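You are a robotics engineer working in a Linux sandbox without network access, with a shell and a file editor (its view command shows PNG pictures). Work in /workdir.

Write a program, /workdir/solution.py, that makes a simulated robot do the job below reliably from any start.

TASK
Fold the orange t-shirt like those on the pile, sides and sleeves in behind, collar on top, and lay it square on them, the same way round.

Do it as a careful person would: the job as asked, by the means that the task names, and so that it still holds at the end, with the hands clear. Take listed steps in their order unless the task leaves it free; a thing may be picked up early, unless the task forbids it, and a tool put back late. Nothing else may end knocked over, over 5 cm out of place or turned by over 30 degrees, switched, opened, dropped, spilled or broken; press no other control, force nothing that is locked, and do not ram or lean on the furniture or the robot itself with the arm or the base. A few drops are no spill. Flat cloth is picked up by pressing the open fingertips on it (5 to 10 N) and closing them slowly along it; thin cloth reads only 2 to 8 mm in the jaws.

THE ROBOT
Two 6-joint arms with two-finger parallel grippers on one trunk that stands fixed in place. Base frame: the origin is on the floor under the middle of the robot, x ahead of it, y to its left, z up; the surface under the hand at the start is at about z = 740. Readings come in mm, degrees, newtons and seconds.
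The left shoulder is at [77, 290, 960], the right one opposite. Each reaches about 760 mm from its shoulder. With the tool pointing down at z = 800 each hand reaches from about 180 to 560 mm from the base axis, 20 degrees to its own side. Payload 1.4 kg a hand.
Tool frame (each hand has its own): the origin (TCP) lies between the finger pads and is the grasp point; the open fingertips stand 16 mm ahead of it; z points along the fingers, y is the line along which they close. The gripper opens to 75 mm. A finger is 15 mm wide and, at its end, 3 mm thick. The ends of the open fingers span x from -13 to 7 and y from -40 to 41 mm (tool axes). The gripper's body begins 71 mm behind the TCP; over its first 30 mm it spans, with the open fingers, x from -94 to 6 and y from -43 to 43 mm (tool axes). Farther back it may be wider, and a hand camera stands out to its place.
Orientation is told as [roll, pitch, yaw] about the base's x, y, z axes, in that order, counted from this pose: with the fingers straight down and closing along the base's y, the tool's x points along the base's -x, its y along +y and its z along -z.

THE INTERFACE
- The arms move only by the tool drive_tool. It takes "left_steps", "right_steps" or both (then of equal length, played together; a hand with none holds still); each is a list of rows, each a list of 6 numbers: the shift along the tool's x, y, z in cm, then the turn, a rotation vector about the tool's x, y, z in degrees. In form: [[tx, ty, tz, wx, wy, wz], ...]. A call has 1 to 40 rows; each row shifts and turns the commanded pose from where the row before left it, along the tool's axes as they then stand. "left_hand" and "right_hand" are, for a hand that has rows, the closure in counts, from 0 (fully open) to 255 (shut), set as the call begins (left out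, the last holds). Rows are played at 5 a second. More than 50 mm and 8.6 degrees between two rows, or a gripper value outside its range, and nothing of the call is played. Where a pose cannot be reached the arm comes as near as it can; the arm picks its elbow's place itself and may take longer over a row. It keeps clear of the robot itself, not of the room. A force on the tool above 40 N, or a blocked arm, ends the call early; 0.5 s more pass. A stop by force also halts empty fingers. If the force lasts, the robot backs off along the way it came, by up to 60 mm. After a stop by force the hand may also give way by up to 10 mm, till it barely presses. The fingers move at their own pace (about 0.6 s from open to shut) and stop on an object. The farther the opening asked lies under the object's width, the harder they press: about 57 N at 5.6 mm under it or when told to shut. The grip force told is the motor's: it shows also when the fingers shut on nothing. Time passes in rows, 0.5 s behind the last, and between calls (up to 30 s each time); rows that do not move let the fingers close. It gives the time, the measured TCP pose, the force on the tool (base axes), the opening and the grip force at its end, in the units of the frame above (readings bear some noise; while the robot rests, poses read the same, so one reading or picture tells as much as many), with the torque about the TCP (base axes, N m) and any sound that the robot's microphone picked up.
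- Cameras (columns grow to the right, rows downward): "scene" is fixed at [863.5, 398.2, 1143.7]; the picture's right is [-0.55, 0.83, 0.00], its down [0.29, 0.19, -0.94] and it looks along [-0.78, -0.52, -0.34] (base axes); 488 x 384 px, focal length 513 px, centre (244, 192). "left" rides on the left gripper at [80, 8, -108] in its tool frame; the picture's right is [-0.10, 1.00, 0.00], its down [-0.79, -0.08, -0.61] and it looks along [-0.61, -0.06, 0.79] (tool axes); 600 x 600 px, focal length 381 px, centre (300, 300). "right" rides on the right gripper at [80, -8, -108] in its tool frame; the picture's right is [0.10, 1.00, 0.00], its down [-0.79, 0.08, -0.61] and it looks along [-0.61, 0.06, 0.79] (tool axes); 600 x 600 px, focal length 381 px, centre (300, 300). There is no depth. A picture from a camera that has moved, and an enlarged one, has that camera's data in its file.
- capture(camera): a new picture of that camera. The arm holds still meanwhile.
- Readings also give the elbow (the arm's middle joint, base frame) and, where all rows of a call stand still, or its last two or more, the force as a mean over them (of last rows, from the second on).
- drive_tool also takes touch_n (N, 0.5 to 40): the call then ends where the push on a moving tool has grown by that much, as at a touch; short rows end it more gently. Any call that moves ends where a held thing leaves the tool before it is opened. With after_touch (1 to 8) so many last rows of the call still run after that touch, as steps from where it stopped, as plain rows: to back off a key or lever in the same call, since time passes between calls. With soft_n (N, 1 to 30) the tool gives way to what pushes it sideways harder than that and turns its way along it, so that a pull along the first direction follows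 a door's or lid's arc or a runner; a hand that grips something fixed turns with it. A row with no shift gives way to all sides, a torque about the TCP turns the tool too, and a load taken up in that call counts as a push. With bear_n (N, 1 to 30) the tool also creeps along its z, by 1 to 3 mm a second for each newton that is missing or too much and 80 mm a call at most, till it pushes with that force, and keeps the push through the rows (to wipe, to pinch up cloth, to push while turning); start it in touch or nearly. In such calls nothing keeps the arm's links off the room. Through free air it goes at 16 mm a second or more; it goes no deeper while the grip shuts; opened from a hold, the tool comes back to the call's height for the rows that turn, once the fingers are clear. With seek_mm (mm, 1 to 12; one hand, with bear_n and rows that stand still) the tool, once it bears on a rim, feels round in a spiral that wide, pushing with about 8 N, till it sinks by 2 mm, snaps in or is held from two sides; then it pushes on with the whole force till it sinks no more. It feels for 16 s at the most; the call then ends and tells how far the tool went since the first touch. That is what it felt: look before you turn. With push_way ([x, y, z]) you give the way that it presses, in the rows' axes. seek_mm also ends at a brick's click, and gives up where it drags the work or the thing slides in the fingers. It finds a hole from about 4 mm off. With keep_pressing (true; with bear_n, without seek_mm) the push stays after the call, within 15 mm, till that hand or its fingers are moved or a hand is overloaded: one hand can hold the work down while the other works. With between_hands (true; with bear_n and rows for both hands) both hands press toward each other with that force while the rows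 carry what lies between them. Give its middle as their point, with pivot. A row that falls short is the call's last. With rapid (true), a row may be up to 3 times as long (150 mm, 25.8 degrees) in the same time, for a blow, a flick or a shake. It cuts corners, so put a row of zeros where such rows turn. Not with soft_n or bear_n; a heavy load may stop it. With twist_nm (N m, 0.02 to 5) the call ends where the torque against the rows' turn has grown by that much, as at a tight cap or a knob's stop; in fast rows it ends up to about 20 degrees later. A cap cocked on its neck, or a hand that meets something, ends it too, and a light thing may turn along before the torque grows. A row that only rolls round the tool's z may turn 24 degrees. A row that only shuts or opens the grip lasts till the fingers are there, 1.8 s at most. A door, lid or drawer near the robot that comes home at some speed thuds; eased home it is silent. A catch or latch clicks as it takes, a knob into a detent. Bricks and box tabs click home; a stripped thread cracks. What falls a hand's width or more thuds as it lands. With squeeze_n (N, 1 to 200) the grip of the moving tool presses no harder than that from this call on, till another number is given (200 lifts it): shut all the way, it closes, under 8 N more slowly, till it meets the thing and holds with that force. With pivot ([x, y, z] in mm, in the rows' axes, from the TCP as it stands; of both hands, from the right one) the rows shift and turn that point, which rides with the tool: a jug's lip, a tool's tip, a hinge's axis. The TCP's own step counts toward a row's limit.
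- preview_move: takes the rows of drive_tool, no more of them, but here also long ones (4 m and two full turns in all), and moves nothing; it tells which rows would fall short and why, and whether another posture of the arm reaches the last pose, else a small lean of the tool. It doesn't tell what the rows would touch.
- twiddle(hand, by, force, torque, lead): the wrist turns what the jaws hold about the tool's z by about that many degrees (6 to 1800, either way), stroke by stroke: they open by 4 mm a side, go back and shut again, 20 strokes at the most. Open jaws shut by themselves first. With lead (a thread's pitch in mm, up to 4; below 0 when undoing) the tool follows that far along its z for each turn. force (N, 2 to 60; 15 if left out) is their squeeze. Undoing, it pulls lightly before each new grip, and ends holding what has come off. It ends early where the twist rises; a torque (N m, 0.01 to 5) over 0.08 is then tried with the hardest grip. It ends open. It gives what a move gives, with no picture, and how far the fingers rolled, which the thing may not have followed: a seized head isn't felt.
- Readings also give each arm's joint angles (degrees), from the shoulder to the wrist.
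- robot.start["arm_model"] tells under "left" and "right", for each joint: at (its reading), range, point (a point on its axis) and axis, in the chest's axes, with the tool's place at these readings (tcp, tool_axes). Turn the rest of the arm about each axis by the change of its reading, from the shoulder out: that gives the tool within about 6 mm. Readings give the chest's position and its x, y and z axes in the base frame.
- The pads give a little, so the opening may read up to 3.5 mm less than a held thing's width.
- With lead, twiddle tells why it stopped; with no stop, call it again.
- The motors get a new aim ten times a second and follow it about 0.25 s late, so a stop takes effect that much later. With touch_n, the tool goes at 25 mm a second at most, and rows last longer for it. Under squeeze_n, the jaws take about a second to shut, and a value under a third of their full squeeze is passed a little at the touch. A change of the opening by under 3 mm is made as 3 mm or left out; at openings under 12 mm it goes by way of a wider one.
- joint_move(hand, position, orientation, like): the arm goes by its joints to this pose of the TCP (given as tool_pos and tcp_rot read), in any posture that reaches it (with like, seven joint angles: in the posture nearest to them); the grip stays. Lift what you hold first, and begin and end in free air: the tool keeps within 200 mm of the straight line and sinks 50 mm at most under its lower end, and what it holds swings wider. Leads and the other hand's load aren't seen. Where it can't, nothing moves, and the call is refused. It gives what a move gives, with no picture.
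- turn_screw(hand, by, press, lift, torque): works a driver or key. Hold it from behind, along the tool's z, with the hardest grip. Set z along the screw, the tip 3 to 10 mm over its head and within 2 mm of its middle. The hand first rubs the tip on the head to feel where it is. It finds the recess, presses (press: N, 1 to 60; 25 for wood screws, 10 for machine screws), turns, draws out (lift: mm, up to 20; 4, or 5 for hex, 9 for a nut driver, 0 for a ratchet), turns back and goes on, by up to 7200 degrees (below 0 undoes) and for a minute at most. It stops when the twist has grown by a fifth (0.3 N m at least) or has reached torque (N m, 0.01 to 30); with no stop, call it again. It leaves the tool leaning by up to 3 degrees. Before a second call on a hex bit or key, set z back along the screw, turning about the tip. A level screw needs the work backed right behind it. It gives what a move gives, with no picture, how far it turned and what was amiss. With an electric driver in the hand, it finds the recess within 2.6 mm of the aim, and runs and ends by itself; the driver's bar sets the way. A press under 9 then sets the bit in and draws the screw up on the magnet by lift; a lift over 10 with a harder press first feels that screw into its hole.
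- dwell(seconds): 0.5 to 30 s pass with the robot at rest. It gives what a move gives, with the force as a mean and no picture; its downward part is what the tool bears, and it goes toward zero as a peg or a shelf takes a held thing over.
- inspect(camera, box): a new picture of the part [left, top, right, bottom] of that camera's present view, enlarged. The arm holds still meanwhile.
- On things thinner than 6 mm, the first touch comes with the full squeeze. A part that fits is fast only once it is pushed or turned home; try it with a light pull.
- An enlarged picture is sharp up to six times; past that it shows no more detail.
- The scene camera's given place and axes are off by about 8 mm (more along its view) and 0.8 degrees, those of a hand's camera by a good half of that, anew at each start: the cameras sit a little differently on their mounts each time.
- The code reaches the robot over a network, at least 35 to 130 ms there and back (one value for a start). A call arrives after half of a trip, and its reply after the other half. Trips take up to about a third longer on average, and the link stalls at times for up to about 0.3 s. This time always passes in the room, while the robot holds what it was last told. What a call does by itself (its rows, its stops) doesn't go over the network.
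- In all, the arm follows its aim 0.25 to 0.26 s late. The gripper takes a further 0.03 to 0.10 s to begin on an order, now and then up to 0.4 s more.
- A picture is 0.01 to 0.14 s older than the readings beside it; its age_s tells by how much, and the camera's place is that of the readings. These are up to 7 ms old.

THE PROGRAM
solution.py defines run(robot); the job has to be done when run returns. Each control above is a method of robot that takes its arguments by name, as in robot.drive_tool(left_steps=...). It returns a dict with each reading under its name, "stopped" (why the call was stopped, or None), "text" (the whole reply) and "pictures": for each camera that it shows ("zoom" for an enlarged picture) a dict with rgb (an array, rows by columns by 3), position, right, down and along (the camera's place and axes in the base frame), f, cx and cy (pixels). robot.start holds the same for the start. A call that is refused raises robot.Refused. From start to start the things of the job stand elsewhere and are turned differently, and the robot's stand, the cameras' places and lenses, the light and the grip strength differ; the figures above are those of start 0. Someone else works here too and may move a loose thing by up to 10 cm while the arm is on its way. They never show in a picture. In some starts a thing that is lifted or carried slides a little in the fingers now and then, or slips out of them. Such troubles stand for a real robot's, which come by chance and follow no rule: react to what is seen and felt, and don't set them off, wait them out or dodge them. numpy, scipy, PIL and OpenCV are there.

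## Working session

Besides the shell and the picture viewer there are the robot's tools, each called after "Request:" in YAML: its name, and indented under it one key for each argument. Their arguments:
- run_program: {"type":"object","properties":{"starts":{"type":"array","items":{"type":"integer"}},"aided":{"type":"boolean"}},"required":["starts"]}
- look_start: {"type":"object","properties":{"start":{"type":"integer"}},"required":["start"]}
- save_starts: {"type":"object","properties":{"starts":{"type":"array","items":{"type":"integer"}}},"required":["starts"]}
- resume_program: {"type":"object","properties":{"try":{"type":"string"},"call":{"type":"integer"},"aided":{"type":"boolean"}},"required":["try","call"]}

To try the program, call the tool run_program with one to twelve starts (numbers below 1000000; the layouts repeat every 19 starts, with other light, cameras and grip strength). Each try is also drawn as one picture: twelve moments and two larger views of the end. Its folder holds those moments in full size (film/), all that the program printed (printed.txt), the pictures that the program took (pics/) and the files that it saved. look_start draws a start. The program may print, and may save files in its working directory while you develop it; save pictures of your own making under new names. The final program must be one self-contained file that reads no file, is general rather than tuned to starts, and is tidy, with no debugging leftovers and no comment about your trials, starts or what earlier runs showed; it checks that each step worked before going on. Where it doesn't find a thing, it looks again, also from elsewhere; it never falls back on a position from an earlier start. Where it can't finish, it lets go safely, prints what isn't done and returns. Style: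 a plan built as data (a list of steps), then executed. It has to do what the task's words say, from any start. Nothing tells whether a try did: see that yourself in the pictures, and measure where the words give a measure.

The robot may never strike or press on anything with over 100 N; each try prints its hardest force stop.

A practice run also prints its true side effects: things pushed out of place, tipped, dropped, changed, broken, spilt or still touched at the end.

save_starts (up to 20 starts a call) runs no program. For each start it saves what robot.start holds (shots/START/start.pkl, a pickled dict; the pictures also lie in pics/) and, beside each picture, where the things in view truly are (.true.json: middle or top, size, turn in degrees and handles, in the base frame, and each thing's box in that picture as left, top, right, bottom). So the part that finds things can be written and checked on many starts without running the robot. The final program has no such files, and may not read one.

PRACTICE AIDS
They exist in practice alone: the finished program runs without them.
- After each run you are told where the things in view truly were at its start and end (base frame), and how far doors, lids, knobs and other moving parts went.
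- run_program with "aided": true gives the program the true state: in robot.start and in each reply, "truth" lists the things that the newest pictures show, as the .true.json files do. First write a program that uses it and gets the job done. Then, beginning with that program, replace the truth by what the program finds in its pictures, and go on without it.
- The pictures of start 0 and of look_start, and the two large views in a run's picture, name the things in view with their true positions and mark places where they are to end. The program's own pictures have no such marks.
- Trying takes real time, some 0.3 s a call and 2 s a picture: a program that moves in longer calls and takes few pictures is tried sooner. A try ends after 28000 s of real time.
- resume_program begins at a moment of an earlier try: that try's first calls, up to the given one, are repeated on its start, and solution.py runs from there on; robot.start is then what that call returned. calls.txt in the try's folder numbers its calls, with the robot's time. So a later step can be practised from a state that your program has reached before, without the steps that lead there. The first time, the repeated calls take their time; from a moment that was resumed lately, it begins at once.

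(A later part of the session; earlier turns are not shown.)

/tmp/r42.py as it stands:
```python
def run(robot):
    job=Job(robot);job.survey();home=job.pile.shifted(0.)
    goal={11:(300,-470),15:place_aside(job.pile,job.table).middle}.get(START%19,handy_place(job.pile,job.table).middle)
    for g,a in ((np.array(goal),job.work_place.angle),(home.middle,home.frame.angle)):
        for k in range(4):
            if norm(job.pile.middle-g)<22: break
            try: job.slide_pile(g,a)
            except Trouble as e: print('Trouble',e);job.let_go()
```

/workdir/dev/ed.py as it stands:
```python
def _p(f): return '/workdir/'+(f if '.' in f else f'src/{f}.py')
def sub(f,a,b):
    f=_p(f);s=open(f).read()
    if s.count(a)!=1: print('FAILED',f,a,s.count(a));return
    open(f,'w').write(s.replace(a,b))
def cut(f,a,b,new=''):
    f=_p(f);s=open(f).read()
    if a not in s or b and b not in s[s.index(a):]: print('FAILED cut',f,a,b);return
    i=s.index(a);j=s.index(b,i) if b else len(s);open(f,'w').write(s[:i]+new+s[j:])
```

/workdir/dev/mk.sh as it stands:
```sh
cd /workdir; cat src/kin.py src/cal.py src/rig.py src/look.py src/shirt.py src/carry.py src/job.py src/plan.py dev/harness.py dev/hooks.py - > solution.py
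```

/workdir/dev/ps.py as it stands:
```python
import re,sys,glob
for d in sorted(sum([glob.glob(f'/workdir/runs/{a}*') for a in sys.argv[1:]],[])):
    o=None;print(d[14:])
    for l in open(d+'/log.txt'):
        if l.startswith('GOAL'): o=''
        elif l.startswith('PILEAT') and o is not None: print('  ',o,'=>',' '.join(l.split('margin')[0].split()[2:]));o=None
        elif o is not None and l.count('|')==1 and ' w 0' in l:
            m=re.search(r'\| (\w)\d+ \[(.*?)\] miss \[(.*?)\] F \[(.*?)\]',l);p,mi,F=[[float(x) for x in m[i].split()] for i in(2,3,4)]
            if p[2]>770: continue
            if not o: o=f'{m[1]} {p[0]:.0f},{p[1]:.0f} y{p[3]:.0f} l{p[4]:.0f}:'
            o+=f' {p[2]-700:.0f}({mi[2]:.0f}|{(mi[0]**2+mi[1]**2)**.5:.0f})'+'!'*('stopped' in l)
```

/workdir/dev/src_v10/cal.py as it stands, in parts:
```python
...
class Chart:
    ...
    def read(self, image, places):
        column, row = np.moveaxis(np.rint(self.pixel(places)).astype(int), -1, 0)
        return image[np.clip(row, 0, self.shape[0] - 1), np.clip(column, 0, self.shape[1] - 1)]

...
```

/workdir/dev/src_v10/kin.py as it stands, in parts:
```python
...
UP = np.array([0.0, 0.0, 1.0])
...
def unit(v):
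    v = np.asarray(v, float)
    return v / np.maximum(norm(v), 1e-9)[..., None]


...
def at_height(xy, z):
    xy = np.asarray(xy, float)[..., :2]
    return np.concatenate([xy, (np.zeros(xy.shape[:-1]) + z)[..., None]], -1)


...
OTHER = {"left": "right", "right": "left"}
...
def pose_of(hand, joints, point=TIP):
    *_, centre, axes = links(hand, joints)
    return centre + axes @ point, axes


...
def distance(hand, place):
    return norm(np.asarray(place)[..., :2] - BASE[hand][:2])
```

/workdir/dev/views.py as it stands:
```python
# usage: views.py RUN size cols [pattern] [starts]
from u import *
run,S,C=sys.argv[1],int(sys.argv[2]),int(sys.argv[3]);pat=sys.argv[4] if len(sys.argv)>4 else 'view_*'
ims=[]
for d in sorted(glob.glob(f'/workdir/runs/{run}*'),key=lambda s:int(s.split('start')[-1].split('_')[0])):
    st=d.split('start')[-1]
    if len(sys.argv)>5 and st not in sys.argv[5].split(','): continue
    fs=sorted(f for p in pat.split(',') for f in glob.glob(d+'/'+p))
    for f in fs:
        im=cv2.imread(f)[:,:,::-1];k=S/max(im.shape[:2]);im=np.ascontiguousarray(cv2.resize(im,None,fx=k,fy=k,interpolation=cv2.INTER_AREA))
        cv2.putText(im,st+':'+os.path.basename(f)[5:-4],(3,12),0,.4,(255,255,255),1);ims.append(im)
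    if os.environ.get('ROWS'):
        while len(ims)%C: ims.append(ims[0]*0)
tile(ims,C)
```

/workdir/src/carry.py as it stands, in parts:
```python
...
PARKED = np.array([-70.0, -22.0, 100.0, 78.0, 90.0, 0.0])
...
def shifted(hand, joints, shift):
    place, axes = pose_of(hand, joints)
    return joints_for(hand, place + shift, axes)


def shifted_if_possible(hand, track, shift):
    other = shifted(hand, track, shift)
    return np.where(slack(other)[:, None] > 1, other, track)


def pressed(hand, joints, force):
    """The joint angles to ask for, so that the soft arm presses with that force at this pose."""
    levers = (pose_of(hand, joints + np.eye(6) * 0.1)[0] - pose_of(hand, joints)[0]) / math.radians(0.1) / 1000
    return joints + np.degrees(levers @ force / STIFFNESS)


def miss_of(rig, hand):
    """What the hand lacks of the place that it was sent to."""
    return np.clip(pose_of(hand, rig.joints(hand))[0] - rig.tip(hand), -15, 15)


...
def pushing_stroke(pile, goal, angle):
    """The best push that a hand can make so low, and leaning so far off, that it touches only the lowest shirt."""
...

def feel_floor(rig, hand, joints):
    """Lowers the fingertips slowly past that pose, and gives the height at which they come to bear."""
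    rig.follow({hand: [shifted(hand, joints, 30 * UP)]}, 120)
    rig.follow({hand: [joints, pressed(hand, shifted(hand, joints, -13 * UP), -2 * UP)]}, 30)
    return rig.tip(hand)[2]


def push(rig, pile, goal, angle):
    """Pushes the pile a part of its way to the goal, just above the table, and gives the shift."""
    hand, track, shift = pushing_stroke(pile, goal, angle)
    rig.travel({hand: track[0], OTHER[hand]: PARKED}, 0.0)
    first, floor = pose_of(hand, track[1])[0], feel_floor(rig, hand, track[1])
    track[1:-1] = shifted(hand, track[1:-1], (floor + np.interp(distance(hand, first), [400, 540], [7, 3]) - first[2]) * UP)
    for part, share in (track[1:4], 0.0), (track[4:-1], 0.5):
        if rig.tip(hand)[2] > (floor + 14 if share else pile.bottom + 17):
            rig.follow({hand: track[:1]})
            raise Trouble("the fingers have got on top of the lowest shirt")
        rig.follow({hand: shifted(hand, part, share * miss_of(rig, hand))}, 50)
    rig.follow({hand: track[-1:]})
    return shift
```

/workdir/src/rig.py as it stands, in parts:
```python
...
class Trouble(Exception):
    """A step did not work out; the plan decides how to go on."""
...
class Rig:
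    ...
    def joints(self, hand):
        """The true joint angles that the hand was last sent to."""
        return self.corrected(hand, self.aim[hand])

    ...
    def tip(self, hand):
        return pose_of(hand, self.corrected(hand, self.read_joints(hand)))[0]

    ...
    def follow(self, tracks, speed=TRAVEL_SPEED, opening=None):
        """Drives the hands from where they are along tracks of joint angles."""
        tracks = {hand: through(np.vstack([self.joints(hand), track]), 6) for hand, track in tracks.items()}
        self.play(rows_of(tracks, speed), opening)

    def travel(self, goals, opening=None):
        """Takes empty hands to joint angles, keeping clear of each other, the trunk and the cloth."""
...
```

Request:
run_program:
  starts: [1113,1119,1117,1106]
  aided: true

```text
start 1113: the program ran to its end; ended at 218 s after 96 calls; force stops 0; side effects: none; picture: runs/043_start1113/film.png
truly, at the start (base frame, mm): orange t-shirt middle [415.0, -329.0, 766.0], its own corners (two of the hem, then the upper outer ends) [[422.0, -346.0, 741.0], [441.0, -282.0, 741.0], [452.0, -241.0, 745.0], [407.0, -428.0, 741.0]], the middle of its top edge [498.0, -249.0, 741.0], 24% lying open; folded orange t-shirt middle [148.0, -577.0, 771.0], turned -134.0 degrees; folded orange t-shirt middle [150.0, -573.0, 750.0], turned -136.0 degrees
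truly, at the end (base frame, mm): orange t-shirt middle [449.0, -313.0, 764.0], its own corners (two of the hem, then the upper outer ends) [[460.0, -327.0, 741.0], [457.0, -260.0, 741.0], [454.0, -218.0, 745.0], [443.0, -428.0, 741.0]], the middle of its top edge [502.0, -216.0, 742.0], 24% lying open; folded orange t-shirt middle [116.0, -554.0, 771.0], turned -134.0 degrees; folded orange t-shirt middle [121.0, -553.0, 750.0], turned -135.0 degrees

start 1119: the program ran to its end; ended at 78 s after 39 calls; force stops 1, the hardest at 40 N; side effects: none; picture: runs/043_start1119/film.png
truly, at the start (base frame, mm): orange t-shirt middle [401.0, 89.0, 766.0], its own corners (two of the hem, then the upper outer ends) [[420.0, 91.0, 741.0], [366.0, 129.0, 741.0], [331.0, 153.0, 745.0], [491.0, 49.0, 741.0]], the middle of its top edge [355.0, 194.0, 741.0], 24% lying open
truly, at the end (base frame, mm): orange t-shirt middle [401.0, 89.0, 766.0], its own corners (two of the hem, then the upper outer ends) [[420.0, 91.0, 741.0], [366.0, 129.0, 741.0], [331.0, 153.0, 745.0], [491.0, 49.0, 741.0]], the middle of its top edge [355.0, 194.0, 741.0], 24% lying open
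Trouble a move was cut short: stopped in row 6 (right hand): the force on the tool passed its limit at 40 N (the readings are from after the stop); the commanded pose is now the measured one

start 1117: the program ran to its end; ended at 219 s after 85 calls; force stops 0; side effects: party tee pile was pushed out of place; picture: runs/043_start1117/film.png
truly, at the start (base frame, mm): orange t-shirt middle [287.0, 449.0, 766.0], its own corners (two of the hem, then the upper outer ends) [[306.0, 451.0, 741.0], [251.0, 488.0, 741.0], [215.0, 511.0, 745.0], [378.0, 411.0, 741.0]], the middle of its top edge [237.0, 552.0, 741.0], 24% lying open; folded orange t-shirt middle [612.0, 113.0, 771.0], turned -44.0 degrees; folded orange t-shirt middle [609.0, 114.0, 750.0], turned -46.0 degrees
truly, at the end (base frame, mm): orange t-shirt middle [287.0, 449.0, 766.0], its own corners (two of the hem, then the upper outer ends) [[306.0, 451.0, 741.0], [251.0, 488.0, 741.0], [215.0, 511.0, 745.0], [378.0, 411.0, 741.0]], the middle of its top edge [237.0, 552.0, 741.0], 24% lying open
Trouble the fingers have got on top of the lowest shirt

start 1106: the program ran to its end; ended at 128 s after 59 calls; force stops 2, the hardest at 42 N; side effects: party tee pile was pushed out of place; picture: runs/043_start1106/film.png
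truly, at the start (base frame, mm): orange t-shirt middle [513.0, 196.0, 766.0], its own corners (two of the hem, then the upper outer ends) [[531.0, 201.0, 741.0], [470.0, 228.0, 741.0], [432.0, 245.0, 745.0], [609.0, 174.0, 741.0]], the middle of its top edge [446.0, 290.0, 741.0], 24% lying open
truly, at the end (base frame, mm): orange t-shirt middle [513.0, 196.0, 766.0], its own corners (two of the hem, then the upper outer ends) [[531.0, 201.0, 741.0], [470.0, 228.0, 741.0], [432.0, 245.0, 745.0], [609.0, 174.0, 741.0]], the middle of its top edge [446.0, 290.0, 741.0], 24% lying open
Trouble a move was cut short: stopped in row 5 (right hand): the force on the tool passed its limit at 40 N (the readings are from after the stop); the commanded pose is now the measured one
Trouble a move was cut short: stopped in row 2 (right hand): the force on the tool passed its limit at 42 N (the readings are from after the stop); the commanded pose is now the measured one
```

```bash
cd /workdir; python3 dev/ps.py 043; for s in 1119 1106; do echo == $s; grep -v 'w 7[45]' runs/043_start$s/log.txt | grep -v '| l.*| r\|joint_move\|^GOAL\|^TROU' | sed 's/real [0-9]* sim [0-9.]*//; s/stops so far.*//; s/hand): the force.*reading //; s/w 0.0//' | tr -s ' ' | sed -n '6,20p' ; done;  cd dev; ROWS=1 python3 views.py 043 170 10 'view_*slid*' 1106 1117 1119
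```

```text
043_start1106
    => [ 629. -138.8] 46.0
   r 493,-205 y-59 l-10: 27(0|4) 33(0|32) 32(1|68) => [ 641.4 -131.5] 46.0
   r 515,-86 y28 l43: 41(-15|3) 48(-2|5) 44(1|3) => [ 702. -168.7] 54.0
   r 550,-231 y-40 l16: 28(-2|2) 30(2|52) 23(10|105)! => [ 703. -167.7] 54.0
   r 552,-230 y-8 l42: 27(-1|1) 28(3|55) 22(10|103)! => [ 702.5 -166.3] 55.0
043_start1113
   r 68,-681 y-38 l20: 49(-20|4) 53(2|4) 57(0|1) => [ 175.3 -504.2] -29.0
   r 105,-604 y-83 l-9: 47(-18|2) 51(3|2) 55(1|3) => [ 214.9 -438.5] -15.0
   r 68,-442 y-180 l-10: 45(-15|7) 54(-2|8) 52(-1|4) => [ 258.3 -447.4] -6.5
   r 116,-450 y-186 l-9: 44(-14|5) 52(-1|8) 52(-1|3) => [ 306.2 -454.3] -2.0
   r 443,-438 y-3 l-9: 42(-15|3) 47(2|3) 50(0|1) => [ 226.3 -453.9] -2.5
   r 362,-437 y-20 l-10: 40(-11|0) 45(2|4) 48(1|1) => [ 143.9 -457.6] -8.5
   r 202,-342 y80 l-10: 41(-10|3) 47(0|5) 47(1|3) => [ 119.2 -518.8] -32.0
   r 182,-416 y-74 l23: 41(-11|6) 48(0|6) 49(-1|1) => [ 102.7 -547.6] -44.5
043_start1117
   l 675,237 y16 l26: 46(-22|5) 47(2|9) 55(-6|3) => [578.1 23.9] 49.5
   l 519,141 y37 l18: 40(-13|3) 54(-10|7) => [594.5 -1.2] 44.0
   l 543,119 y36 l18: 39(-13|2) 43(0|3) 40(2|2) => [628.5 -65.4] 29.0
   l 564,36 y37 l25: 39(-16|5) 43(0|4) 42(0|3) => [ 672.5 -132.6] 22.5
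   r 692,-257 y-28 l25: 34(-11|5) 36(1|13) 42(-4|1) => [665.6 -64.2] 6.0
   r 699,-183 y-2 l43: 37(-15|5) 39(2|14) 42(-1|2) => [649.6 8.7] 1.0
   r 692,-111 y5 l43: 38(-17|5) 39(2|10) 40(2|2) => [634.2 79.5] -3.5
   r 696,-44 y132 l25: 37(-17|6) 39(1|4) 41(0|2) => [630.1 103.2] 2.0
043_start1119
    => [ 640.8 -130.2] 49.5
   r 549,-52 y68 l25: 40(-16|4) 45(-2|6) 46(-4|6)! => [ 698.8 -168.4] 51.5
   r 635,-53 y37 l44: 41(-20|6) 49(-5|3) 43(-1|5) => [ 714.6 -186.7] 45.5
== 1119
21 | r4 [549 -53 778 69 24] miss [ 0 1 -3] F [ 0.1 -0.4 -0.2] 
22 | r9 [549 -52 740 68 25] miss [ -4 -2 -16] F [-3.2 -2.7 3.4] 
23 | r8 [590 -84 745 69 25] miss [ 3 -5 -2] F [-1.5 0.1 1.1] 
24 stopped in row 6 (right | r10 [ 614 -103 746 69 26] miss [ 0 -6 -4] F [-0.9 -0.5 0.6] 
PILEAT pushed [ 698.8 -168.4] 51.5 margin -44 off [-22. 24.8]
32 | r4 [632 -55 774 38 43] miss [3 0 1] F [-1.3 -0.3 0.7] 
33 | r9 [635 -53 741 37 44] miss [ -5 -4 -20] F [-2.7 -1.5 3.4] 
34 | r6 [655 -76 749 38 44] miss [ 1 -3 -5] F [-1.6 0.4 0.1] 
35 | r7 [662 -84 743 37 44] miss [-4 3 -1] F [1.4 1.5 0.2] 
36 | r3 [628 -80 839 37 44] miss [-1 0 1] F [1.7 1.3 0.1] 
PILEAT pushed [ 714.6 -186.7] 45.5 margin -58 off [-6.1 6.5]
== 1106
21 | r4 [ 496 -205 774 -59 -10] miss [5 1 2] F [-1.9 -0.1 1. ] 
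22 | r9 [ 493 -205 727 -59 -10] miss [4 0 0] F [-0.7 -0.7 1.6] 
23 | r7 [ 524 -194 733 -61 -13] miss [29 14 0] F [-11.4 -8.7 9.4] 
24 | r10 [ 525 -193 732 -62 -16] miss [60 32 1] F [-13.5 -13.9 17. ] 
25 | r3 [ 562 -189 855 -57 -8] miss [-1 5 -8] F [ 2.3 -0.2 0.4] 
PILEAT pushed [ 641.4 -131.5] 46.0 margin 32 off [-141.1 6.8]
30 | r4 [514 -86 777 28 43] miss [ 3 1 -1] F [-0.9 -1. 0.9] 
31 | r9 [515 -86 741 28 43] miss [ -2 -2 -15] F [-7.2 -0.6 6.7] 
32 | r8 [ 568 -104 748 28 44] miss [ 2 -5 -2] F [-3. -1.5 1.6] 
33 | r9 [ 598 -124 744 27 44] miss [-2 2 1] F [ 2.5 0.8 -0.1] 
34 | r3 [ 566 -115 839 27 44] miss [-1 0 3] F [ 1.9 1.6 -1.4] 
PILEAT pushed [ 702. -168.7] 54.0 margin -51 off [-80.5 -30.4]
39 | r4 [ 552 -231 775 -39 17] miss [4 0 0] F [-1.9 0.4 0.4] 
40 | r9 [ 550 -231 728 -40 16] miss [ 2 0 -2] F [-1.6 -0.2 -0.4] 
41 | r7 [ 559 -227 730 -46 4] miss [44 28 2] F [-20.5 -12.3 18.4] 
```

View /workdir/pics/a.png

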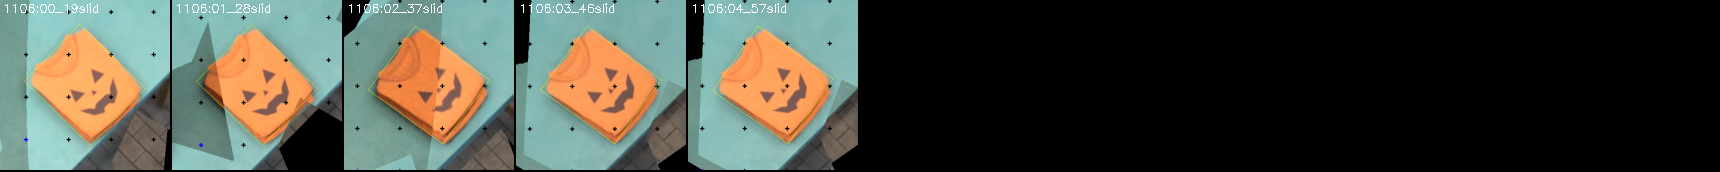

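```bash
cd /workdir && python3 - <<'E'
exec(open('dev/ed.py').read())
cut('carry','def feel_floor(rig, hand, joints):','','''def feel_floor(rig, hand, joints):
    """Lowers the fingertips slowly past that pose, and gives the height at which they come to bear."""
    rig.follow({hand: [shifted(hand, joints, 30 * UP)]}, 120)
    rig.follow({hand: [joints, pressed(hand, joints, -3 * UP)]}, 30)
    return rig.tip(hand)[2]


def push(rig, pile, goal, angle):
    """Pushes the pile a part of its way to the goal, just above the table, and gives the shift."""
    hand, track, shift = pushing_stroke(pile, goal, angle)
    rig.travel({hand: track[0], OTHER[hand]: PARKED}, 0.0)
    first = pose_of(hand, track[1])[0]
    rise = np.clip(feel_floor(rig, hand, track[1]) + np.interp(distance(hand, first), [400, 500], [6, 0]) - first[2], 0, 14)
    track[1:-1] = shifted(hand, track[1:-1], rise * UP)
    for part in track[1:4], track[4:-1]:
        if rig.tip(hand)[2] > first[2] + max(rise + 7, 11) * (len(part) > 3) + 12 * (len(part) == 3):
            rig.follow({hand: track[:1]})
            raise Trouble("the fingers have got on top of the lowest shirt")
        rig.follow({hand: shifted(hand, part, miss_of(rig, hand))}, 50)
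    rig.follow({hand: track[-1:]})
    return shift


''')
cut('carry','''    first = pose_of(hand, track[1])[0]
    rise''','','''    first, floor = pose_of(hand, track[1])[0], feel_floor(rig, hand, track[1])
    rise = max(floor + np.interp(distance(hand, first), [400, 500], [6, 0]) - first[2], 0)
    rig.follow({hand: [shifted(hand, track[1], (rise + 24) * UP), shifted(hand, track[1], (rise + 8) * UP)]}, 80)
    if floor > pile.bottom + 17:
        raise Trouble("there is no room for the fingers beside the pile")
    for part in track[1:4], track[4:-1]:
        rig.follow({hand: shifted(hand, part, rise * UP + miss_of(rig, hand))}, 50)
        if rig.tip(hand)[2] > first[2] + rise + 10:
            break
    rig.follow({hand: [shifted_if_possible(hand, rig.joints(hand)[None], at_height(-25 * unit(shift), 70))[0]]})
    return shift


''')
sub('carry','''        if rig.tip(hand)[2] > first[2] + rise + 10:
            break
    rig.follow({hand: [shifted_if_possible(hand, rig.joints(hand)[None], at_height(-25 * unit(shift), 70))[0]]})
    return shift
''','''        if rig.tip(hand)[2] > first[2] + rise + 10:
            rig.follow({hand: track[:1]})
            raise Trouble("the fingers ride up on the lowest shirt")
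    rig.follow({hand: track[-1:]})
    return shift
''')
E
tail -32 src/carry.py; sed -i 's/(np.array(goal),job.work_place.angle)/(np.array(goal),job.work_place.angle if START%19!=15 else home.frame.angle)/' /tmp/r42.py; sh dev/mk.sh </tmp/r42.py
```

```text
        back = -30 * unit(shift)
        line = np.vstack([through([first + back, first + shift], 4), first + shift + back])
        with contextlib.suppress(OutOfReach):
            return *stroke(at_height(line, pile.bottom + 5), lambda _: pile.bottom, overhang), shift
    raise OutOfReach("no hand can push the pile that way")


def feel_floor(rig, hand, joints):
    """Lowers the fingertips slowly past that pose, and gives the height at which they come to bear."""
    rig.follow({hand: [shifted(hand, joints, 30 * UP)]}, 120)
    rig.follow({hand: [joints, pressed(hand, joints, -3 * UP)]}, 30)
    return rig.tip(hand)[2]


def push(rig, pile, goal, angle):
    """Pushes the pile a part of its way to the goal, just above the table, and gives the shift."""
    hand, track, shift = pushing_stroke(pile, goal, angle)
    rig.travel({hand: track[0], OTHER[hand]: PARKED}, 0.0)
    first, floor = pose_of(hand, track[1])[0], feel_floor(rig, hand, track[1])
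    rise = max(floor + np.interp(distance(hand, first), [400, 500], [6, 0]) - first[2], 0)
    rig.follow({hand: [shifted(hand, track[1], (rise + 24) * UP), shifted(hand, track[1], (rise + 8) * UP)]}, 80)
    if floor > pile.bottom + 17:
        raise Trouble("there is no room for the fingers beside the pile")
    for part in track[1:4], track[4:-1]:
        rig.follow({hand: shifted(hand, part, rise * UP + miss_of(rig, hand))}, 50)
        if rig.tip(hand)[2] > first[2] + rise + 10:
            rig.follow({hand: track[:1]})
            raise Trouble("the fingers ride up on the lowest shirt")
    rig.follow({hand: track[-1:]})
    return shift
```

Request:
run_program:
  starts: [1132,1119,1117,1106]
  aided: true

```text
start 1132: the program ran to its end; ended at 173 s after 87 calls; force stops 0; side effects: none; picture: runs/044_start1132/film.png
truly, at the start (base frame, mm): orange t-shirt middle [415.0, -329.0, 766.0], its own corners (two of the hem, then the upper outer ends) [[422.0, -346.0, 741.0], [441.0, -282.0, 741.0], [452.0, -241.0, 745.0], [407.0, -428.0, 741.0]], the middle of its top edge [498.0, -249.0, 741.0], 24% lying open; folded orange t-shirt middle [148.0, -577.0, 771.0], turned -134.0 degrees; folded orange t-shirt middle [150.0, -573.0, 750.0], turned -136.0 degrees
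truly, at the end (base frame, mm): orange t-shirt middle [435.0, -320.0, 764.0], its own corners (two of the hem, then the upper outer ends) [[445.0, -336.0, 741.0], [445.0, -268.0, 741.0], [445.0, -225.0, 745.0], [450.0, -418.0, 741.0]], the middle of its top edge [493.0, -220.0, 741.0], 24% lying open; folded orange t-shirt middle [137.0, -569.0, 771.0], turned -131.0 degrees; folded orange t-shirt middle [146.0, -569.0, 750.0], turned -134.0 degrees

start 1119: the program ran to its end; ended at 95 s after 51 calls; force stops 2, the hardest at 40 N; side effects: none; picture: runs/044_start1119/film.png
truly, at the start (base frame, mm): orange t-shirt middle [401.0, 89.0, 766.0], its own corners (two of the hem, then the upper outer ends) [[420.0, 91.0, 741.0], [366.0, 129.0, 741.0], [331.0, 153.0, 745.0], [491.0, 49.0, 741.0]], the middle of its top edge [355.0, 194.0, 741.0], 24% lying open
truly, at the end (base frame, mm): orange t-shirt middle [401.0, 89.0, 766.0], its own corners (two of the hem, then the upper outer ends) [[420.0, 91.0, 741.0], [366.0, 129.0, 741.0], [331.0, 153.0, 745.0], [491.0, 49.0, 741.0]], the middle of its top edge [355.0, 194.0, 741.0], 24% lying open
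Trouble a move was cut short: stopped in row 6 (right hand): the force on the tool passed its limit at 40 N (the readings are from after the stop); the commanded pose is now the measured one
Trouble a move was cut short: stopped in row 8 (right hand): the force on the tool passed its limit at 40 N (the readings are from after the stop); the commanded pose is now the measured one

start 1117: the program ran to its end; ended at 217 s after 90 calls; force stops 1, the hardest at 40 N; side effects: none; picture: runs/044_start1117/film.png
truly, at the start (base frame, mm): orange t-shirt middle [287.0, 449.0, 766.0], its own corners (two of the hem, then the upper outer ends) [[306.0, 451.0, 741.0], [251.0, 488.0, 741.0], [215.0, 511.0, 745.0], [378.0, 411.0, 741.0]], the middle of its top edge [237.0, 552.0, 741.0], 24% lying open; folded orange t-shirt middle [612.0, 113.0, 771.0], turned -44.0 degrees; folded orange t-shirt middle [609.0, 114.0, 750.0], turned -46.0 degrees
truly, at the end (base frame, mm): orange t-shirt middle [287.0, 449.0, 766.0], its own corners (two of the hem, then the upper outer ends) [[306.0, 451.0, 741.0], [251.0, 488.0, 741.0], [215.0, 511.0, 745.0], [378.0, 411.0, 741.0]], the middle of its top edge [237.0, 552.0, 741.0], 24% lying open
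Trouble a move was cut short: stopped in row 8 (right hand): the force on the tool passed its limit at 40 N (the readings are from after the stop); the commanded pose is now the measured one

start 1106: the program ran to its end; ended at 90 s after 41 calls; force stops 1, the hardest at 40 N; side effects: none; picture: runs/044_start1106/film.png
truly, at the start (base frame, mm): orange t-shirt middle [513.0, 196.0, 766.0], its own corners (two of the hem, then the upper outer ends) [[531.0, 201.0, 741.0], [470.0, 228.0, 741.0], [432.0, 245.0, 745.0], [609.0, 174.0, 741.0]], the middle of its top edge [446.0, 290.0, 741.0], 24% lying open
truly, at the end (base frame, mm): orange t-shirt middle [513.0, 196.0, 766.0], its own corners (two of the hem, then the upper outer ends) [[531.0, 201.0, 741.0], [470.0, 228.0, 741.0], [432.0, 245.0, 745.0], [609.0, 174.0, 741.0]], the middle of its top edge [446.0, 290.0, 741.0], 24% lying open
Trouble a move was cut short: stopped in row 7 (right hand): the force on the tool passed its limit at 40 N (the readings are from after the stop); the commanded pose is now the measured one
```

```bash
cd /workdir; python3 dev/ps.py 044;  cd dev; ROWS=1 python3 views.py 044 170 10 'view_*slid*'
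```

```text
044_start1106
    => [ 629.5 -139.6] 46.0
   r 493,-208 y-60 l-10: 39(-1|1) 54(-1|1) 43(1|5) 44(2|2) => [ 699.1 -103.6] 45.5
   r 570,-57 y69 l23: 42(-9|4) 59(-6|3) 43(-3|7) 48(-6|9)! => [ 766.3 -131.3] 51.0
044_start1117
   l 663,243 y17 l24: 43(-10|4) 51(2|2) 44(4|8) 55(-5|2) => [584.5 17. ] 51.5
   l 521,134 y37 l17: 39(-3|3) 57(-3|2) 41(2|4) 42(5|3) => [626.4 -43.7] 35.0
   l 530,40 y6 l42: 40(-6|3) 55(-1|1) 46(-2|3) 41(2|4) => [ 685. -100.5] 45.5
   l 615,1 y47 l25: 39(-10|5) 61(-7|2) 39(-1|4) 41(4|1) => [ 707.6 -133.4] 49.5
   r 636,-263 y-29 l42: 36(-4|3) 62(-8|4) 44(-6|12)! => [727.7 -96.4] 47.0
   r 670,-237 y-28 l42: 40(-9|5) 58(-4|1) 42(-1|5) 42(3|3) => [763.8 -21.2] 49.5
    => [618.3 64.5] 26.5
   r 650,-52 y18 l43: 41(-11|7) 50(3|1) 48(1|6) 42(5|0) => [608.9 98.1] 29.5
044_start1119
    => [ 637.4 -130.4] 51.5
   r 548,-44 y40 l43: 42(-9|4) 57(-5|0) 46(-7|44)! => [ 636.4 -129.4] 51.5
   r 547,-44 y40 l42: 40(-7|4) 58(-5|2) 43(-4|10)! => [ 663.3 -150.1] 49.5
   r 567,-73 y38 l42: 38(-6|5) 57(-5|3) 40(0|5) 39(5|2) => [ 716.8 -187.8] 51.5
044_start1132
   r 59,-676 y-40 l43: 45(-4|2) 61(-2|1) 46(3|4) 53(1|1) => [ 171. -513.] -32.0
   r 99,-604 y-95 l-10: 43(-1|1) 59(-2|1) 44(3|4) 52(0|1) => [ 219.8 -450.5] -20.0
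   r 73,-446 y-183 l-9: 46(-2|4) 61(-1|3) 52(-1|6) 51(1|6) => [ 300. -471.2] -9.5
   r 435,-471 y-9 l-4: 44(-3|0) 55(2|1) 49(1|6) 51(-1|1) => [ 210.5 -468.3] -15.0
   r 302,-372 y-62 l43: 44(-1|3) 59(-1|3) 48(2|4) 53(-1|0) => [ 154.9 -522.2] -32.0
   r 241,-435 y-80 l43: 45(-1|1) 60(0|1) 52(-1|4) 52(-3|2) => [ 117.6 -565. ] -40.5
```

View /workdir/pics/a.png

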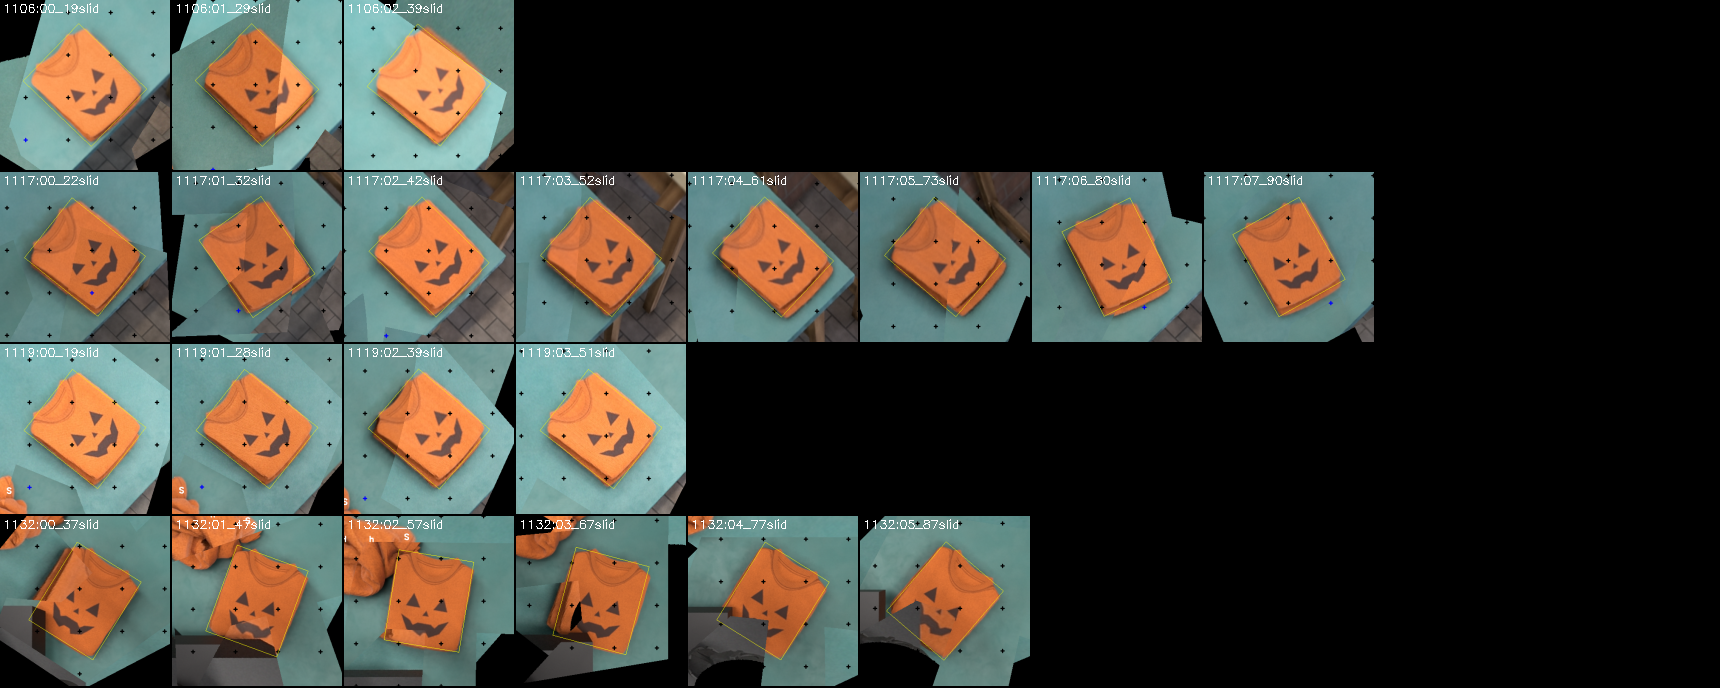

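```bash
cd /workdir && python3 - <<'E'
exec(open('dev/ed.py').read())
sub('carry','shifted(hand, part, rise * UP + miss_of(rig, hand))','shifted(hand, part, rise * UP)')
sub('carry','[400, 500], [6, 0])','[400, 520], [7, 3])')
sub('carry','[joints, pressed(hand, joints, -3 * UP)]','[joints, pressed(hand, shifted(hand, joints, -4 * UP), -3 * UP)]')
E
sh dev/mk.sh </tmp/r42.py
```

```text
(no output)
```

Request:
run_program:
  starts: [1113,1119,1117,1106,1103,1138]
  aided: true

```text
start 1113: the program ran to its end; ended at 198 s after 97 calls; force stops 0; side effects: none; picture: runs/045_start1113/film.png
truly, at the start (base frame, mm): orange t-shirt middle [415.0, -329.0, 766.0], its own corners (two of the hem, then the upper outer ends) [[422.0, -346.0, 741.0], [441.0, -282.0, 741.0], [452.0, -241.0, 745.0], [407.0, -428.0, 741.0]], the middle of its top edge [498.0, -249.0, 741.0], 24% lying open; folded orange t-shirt middle [148.0, -577.0, 771.0], turned -134.0 degrees; folded orange t-shirt middle [150.0, -573.0, 750.0], turned -136.0 degrees
truly, at the end (base frame, mm): orange t-shirt middle [444.0, -317.0, 764.0], its own corners (two of the hem, then the upper outer ends) [[453.0, -332.0, 741.0], [453.0, -265.0, 741.0], [452.0, -223.0, 745.0], [443.0, -425.0, 741.0]], the middle of its top edge [499.0, -222.0, 742.0], 24% lying open; folded orange t-shirt middle [152.0, -560.0, 771.0], turned -120.0 degrees; folded orange t-shirt middle [163.0, -556.0, 750.0], turned -122.0 degrees

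start 1119: the program ran to its end; ended at 77 s after 39 calls; force stops 0; side effects: none; picture: runs/045_start1119/film.png
truly, at the start (base frame, mm): orange t-shirt middle [401.0, 89.0, 766.0], its own corners (two of the hem, then the upper outer ends) [[420.0, 91.0, 741.0], [366.0, 129.0, 741.0], [331.0, 153.0, 745.0], [491.0, 49.0, 741.0]], the middle of its top edge [355.0, 194.0, 741.0], 24% lying open
truly, at the end (base frame, mm): orange t-shirt middle [401.0, 89.0, 766.0], its own corners (two of the hem, then the upper outer ends) [[420.0, 91.0, 741.0], [366.0, 129.0, 741.0], [331.0, 153.0, 745.0], [491.0, 49.0, 741.0]], the middle of its top edge [355.0, 194.0, 741.0], 24% lying open

start 1117: the program ran to its end; ended at 230 s after 100 calls; force stops 4, the hardest at 44 N; side effects: party tee pile was pushed out of place; picture: runs/045_start1117/film.png
truly, at the start (base frame, mm): orange t-shirt middle [287.0, 449.0, 766.0], its own corners (two of the hem, then the upper outer ends) [[306.0, 451.0, 741.0], [251.0, 488.0, 741.0], [215.0, 511.0, 745.0], [378.0, 411.0, 741.0]], the middle of its top edge [237.0, 552.0, 741.0], 24% lying open; folded orange t-shirt middle [612.0, 113.0, 771.0], turned -44.0 degrees; folded orange t-shirt middle [609.0, 114.0, 750.0], turned -46.0 degrees
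truly, at the end (base frame, mm): orange t-shirt middle [287.0, 449.0, 766.0], its own corners (two of the hem, then the upper outer ends) [[306.0, 451.0, 741.0], [251.0, 488.0, 741.0], [215.0, 511.0, 745.0], [378.0, 411.0, 741.0]], the middle of its top edge [237.0, 552.0, 741.0], 24% lying open
Trouble a move was cut short: stopped in row 3 (right hand): the force on the tool passed its limit at 44 N (the readings are from after the stop); the commanded pose is now the measured one
Trouble a move was cut short: stopped in row 4 (right hand): the force on the tool passed its limit at 42 N (the readings are from after the stop); the commanded pose is now the measured one
Trouble a move was cut short: stopped in row 3 (right hand): the force on the tool passed its limit at 44 N (the readings are from after the stop); the commanded pose is now the measured one
Trouble a move was cut short: stopped in row 3 (right hand): the force on the tool passed its limit at 43 N (the readings are from after the stop); the commanded pose is now the measured one

start 1106: the program ran to its end; ended at 107 s after 49 calls; force stops 0; side effects: none; picture: runs/045_start1106/film.png
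truly, at the start (base frame, mm): orange t-shirt middle [513.0, 196.0, 766.0], its own corners (two of the hem, then the upper outer ends) [[531.0, 201.0, 741.0], [470.0, 228.0, 741.0], [432.0, 245.0, 745.0], [609.0, 174.0, 741.0]], the middle of its top edge [446.0, 290.0, 741.0], 24% lying open
truly, at the end (base frame, mm): orange t-shirt middle [513.0, 196.0, 766.0], its own corners (two of the hem, then the upper outer ends) [[531.0, 201.0, 741.0], [470.0, 228.0, 741.0], [432.0, 245.0, 745.0], [609.0, 174.0, 741.0]], the middle of its top edge [446.0, 290.0, 741.0], 24% lying open

start 1103: the program ran to its end; ended at 144 s after 59 calls; force stops 0; side effects: party tee pile was pushed out of place; picture: runs/045_start1103/film.png
truly, at the start (base frame, mm): orange t-shirt middle [482.0, 164.0, 766.0], its own corners (two of the hem, then the upper outer ends) [[495.0, 178.0, 741.0], [429.0, 169.0, 741.0], [387.0, 162.0, 745.0], [576.0, 196.0, 741.0]], the middle of its top edge [376.0, 208.0, 741.0], 24% lying open
truly, at the end (base frame, mm): orange t-shirt middle [482.0, 164.0, 766.0], its own corners (two of the hem, then the upper outer ends) [[495.0, 178.0, 741.0], [429.0, 169.0, 741.0], [387.0, 162.0, 745.0], [576.0, 196.0, 741.0]], the middle of its top edge [376.0, 208.0, 741.0], 24% lying open

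start 1138: the program ran to its end; ended at 175 s after 85 calls; force stops 0; side effects: none; picture: runs/045_start1138/film.png
truly, at the start (base frame, mm): orange t-shirt middle [401.0, 89.0, 766.0], its own corners (two of the hem, then the upper outer ends) [[420.0, 91.0, 741.0], [366.0, 130.0, 741.0], [331.0, 154.0, 745.0], [491.0, 49.0, 741.0]], the middle of its top edge [354.0, 194.0, 741.0], 24% lying open
truly, at the end (base frame, mm): orange t-shirt middle [401.0, 89.0, 766.0], its own corners (two of the hem, then the upper outer ends) [[420.0, 91.0, 741.0], [366.0, 130.0, 741.0], [331.0, 154.0, 745.0], [491.0, 49.0, 741.0]], the middle of its top edge [354.0, 194.0, 741.0], 24% lying open
Trouble a move was cut short: stopped in row 13 (right hand): the arm was blocked (hand on something outside); the commanded pose is now the measured one
Trouble there is no room for the fingers beside the pile
Trouble there is no room for the fingers beside the pile
Trouble there is no room for the fingers beside the pile
Trouble there is no room for the fingers beside the pile
Trouble there is no room for the fingers beside the pile
Trouble there is no room for the fingers beside the pile
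```

```bash
cd /workdir; python3 dev/ps.py 045
```

```text
045_start1103
    => [ 627.8 -145. ] 47.0
   r 495,-216 y-60 l-10: 33(-1|1) 54(-2|1) 45(-1|16) 39(6|41) => [ 638.6 -137.4] 47.0
   r 506,-209 y-39 l12: 34(-2|1) 55(-2|3) 42(2|26) 27(17|51) => [ 639.1 -137.6] 47.5
   r 497,-203 y-59 l-10: 34(-1|1) 55(-3|2) 44(0|27) 34(10|52) => [ 638.5 -137.4] 47.5
   r 498,-203 y-59 l-10: 34(-1|1) 54(-2|2) 43(1|26) 35(9|51) => [ 639.9 -137.1] 47.5
045_start1106
    => [ 630.1 -139.9] 46.0
   r 493,-209 y-60 l-10: 34(0|2) 57(-3|1) 45(1|5) 44(2|1) => [ 695. -104.2] 47.0
   r 575,-51 y69 l23: 42(-13|4) 60(-7|3) 49(-3|6) 45(1|4) => [ 755.8 -140.4] 52.0
   r 602,-201 y-17 l42: 40(-10|4) 59(-5|1) 48(-2|2) 42(4|2) => [ 764.8 -136.9] 52.0
045_start1113
   r 72,-682 y-38 l17: 50(-14|5) 69(-4|3) 57(0|6) 59(-2|1) => [ 171.9 -506.8] -27.0
   r 107,-607 y-83 l-10: 48(-11|0) 65(-2|1) 53(2|4) 57(-2|1) => [ 211. -442.3] -15.0
   r 65,-447 y-183 l-9: 46(-8|5) 62(-1|1) 54(-1|8) 54(-1|3) => [ 250.8 -450.3] -6.5
   r 109,-453 y-188 l-9: 46(-7|5) 64(-3|3) 55(-2|7) 54(-1|3) => [ 292.8 -454.8] -2.5
   r 431,-439 y-4 l-9: 45(-10|4) 64(-4|1) 51(1|4) 53(-1|1) => [ 211.7 -455.3] -4.0
   r 284,-342 y-68 l43: 43(-5|3) 60(-2|3) 53(-3|5) 51(-1|2) => [ 172.4 -519.5] -15.5
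   r 267,-423 y-74 l43: 43(-5|2) 59(-1|1) 52(-2|5) 52(-2|1) => [ 133.5 -557.6] -27.0
045_start1117
   l 669,249 y-13 l43: 42(-14|5) 52(1|1) 45(1|8) 50(-4|1) => [584.1 38.9] 51.5
   l 532,167 y40 l17: 41(-9|5) 59(-5|4) 45(0|2) 43(3|1) => [616.8 -18.9] 35.0
   l 521,63 y18 l24: 42(-11|4) 57(-4|1) 48(-3|1) 44(1|2) => [665.6 -87.1] 42.5
   r 574,-9 y62 l24: 48(-20|5) 62(-3|1) 53(-2|4) 49(2|0) => [ 711.4 -109.7] 55.0
   r 642,-238 y-47 l22: 33(-5|1) 60(-7|3) 43(3|51) 44(1|80)! => [ 717.4 -119.7] 55.0
   r 649,-248 y-48 l22: 29(-2|2) 61(-7|4) 43(2|48) 45(0|77)! => [ 711.4 -110.7] 55.0
   r 642,-238 y-47 l23: 31(-3|1) 61(-8|4) 44(1|52) 45(1|81)! => [ 712.4 -110.7] 55.0
   r 645,-240 y-47 l23: 30(-3|3) 61(-8|4) 46(0|51) 48(-2|80)! => [ 710.4 -110.7] 55.0
045_start1119
    => [ 641.9 -132.5] 51.5
   r 555,-46 y40 l43: 41(-13|6) 59(-6|3) 43(1|5) 43(2|3) => [ 699.4 -181.2] 49.5
   r 601,-109 y65 l24: 40(-12|4) 55(-2|1) 47(-3|1) 42(3|1) => [ 712.3 -189.7] 49.5
045_start1138
    => [ 660.3 -134.3] 48.5
   r 703,-270 y-35 l19: 67(-44|11) => [ 654. -137.] 47.0
   r 696,-274 y-32 l28: 67(-43|15) => [ 656.7 -133.8] 47.5
   r 699,-272 y-32 l28: 64(-40|14) => [ 656.7 -132.8] 47.5
   r 572,-49 y67 l26: 57(-31|11) => [ 657.3 -131.3] 48.5
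   r 571,-48 y67 l27: 57(-30|10) => [ 657. -131.] 47.0
   r 573,-46 y67 l27: 56(-30|11) => [ 662.3 -131.3] 48.5
   r 584,-39 y38 l44: 48(-22|8) 64(-5|3) 50(1|4) 50(1|4) => [ 713.8 -176.9] 49.5
```

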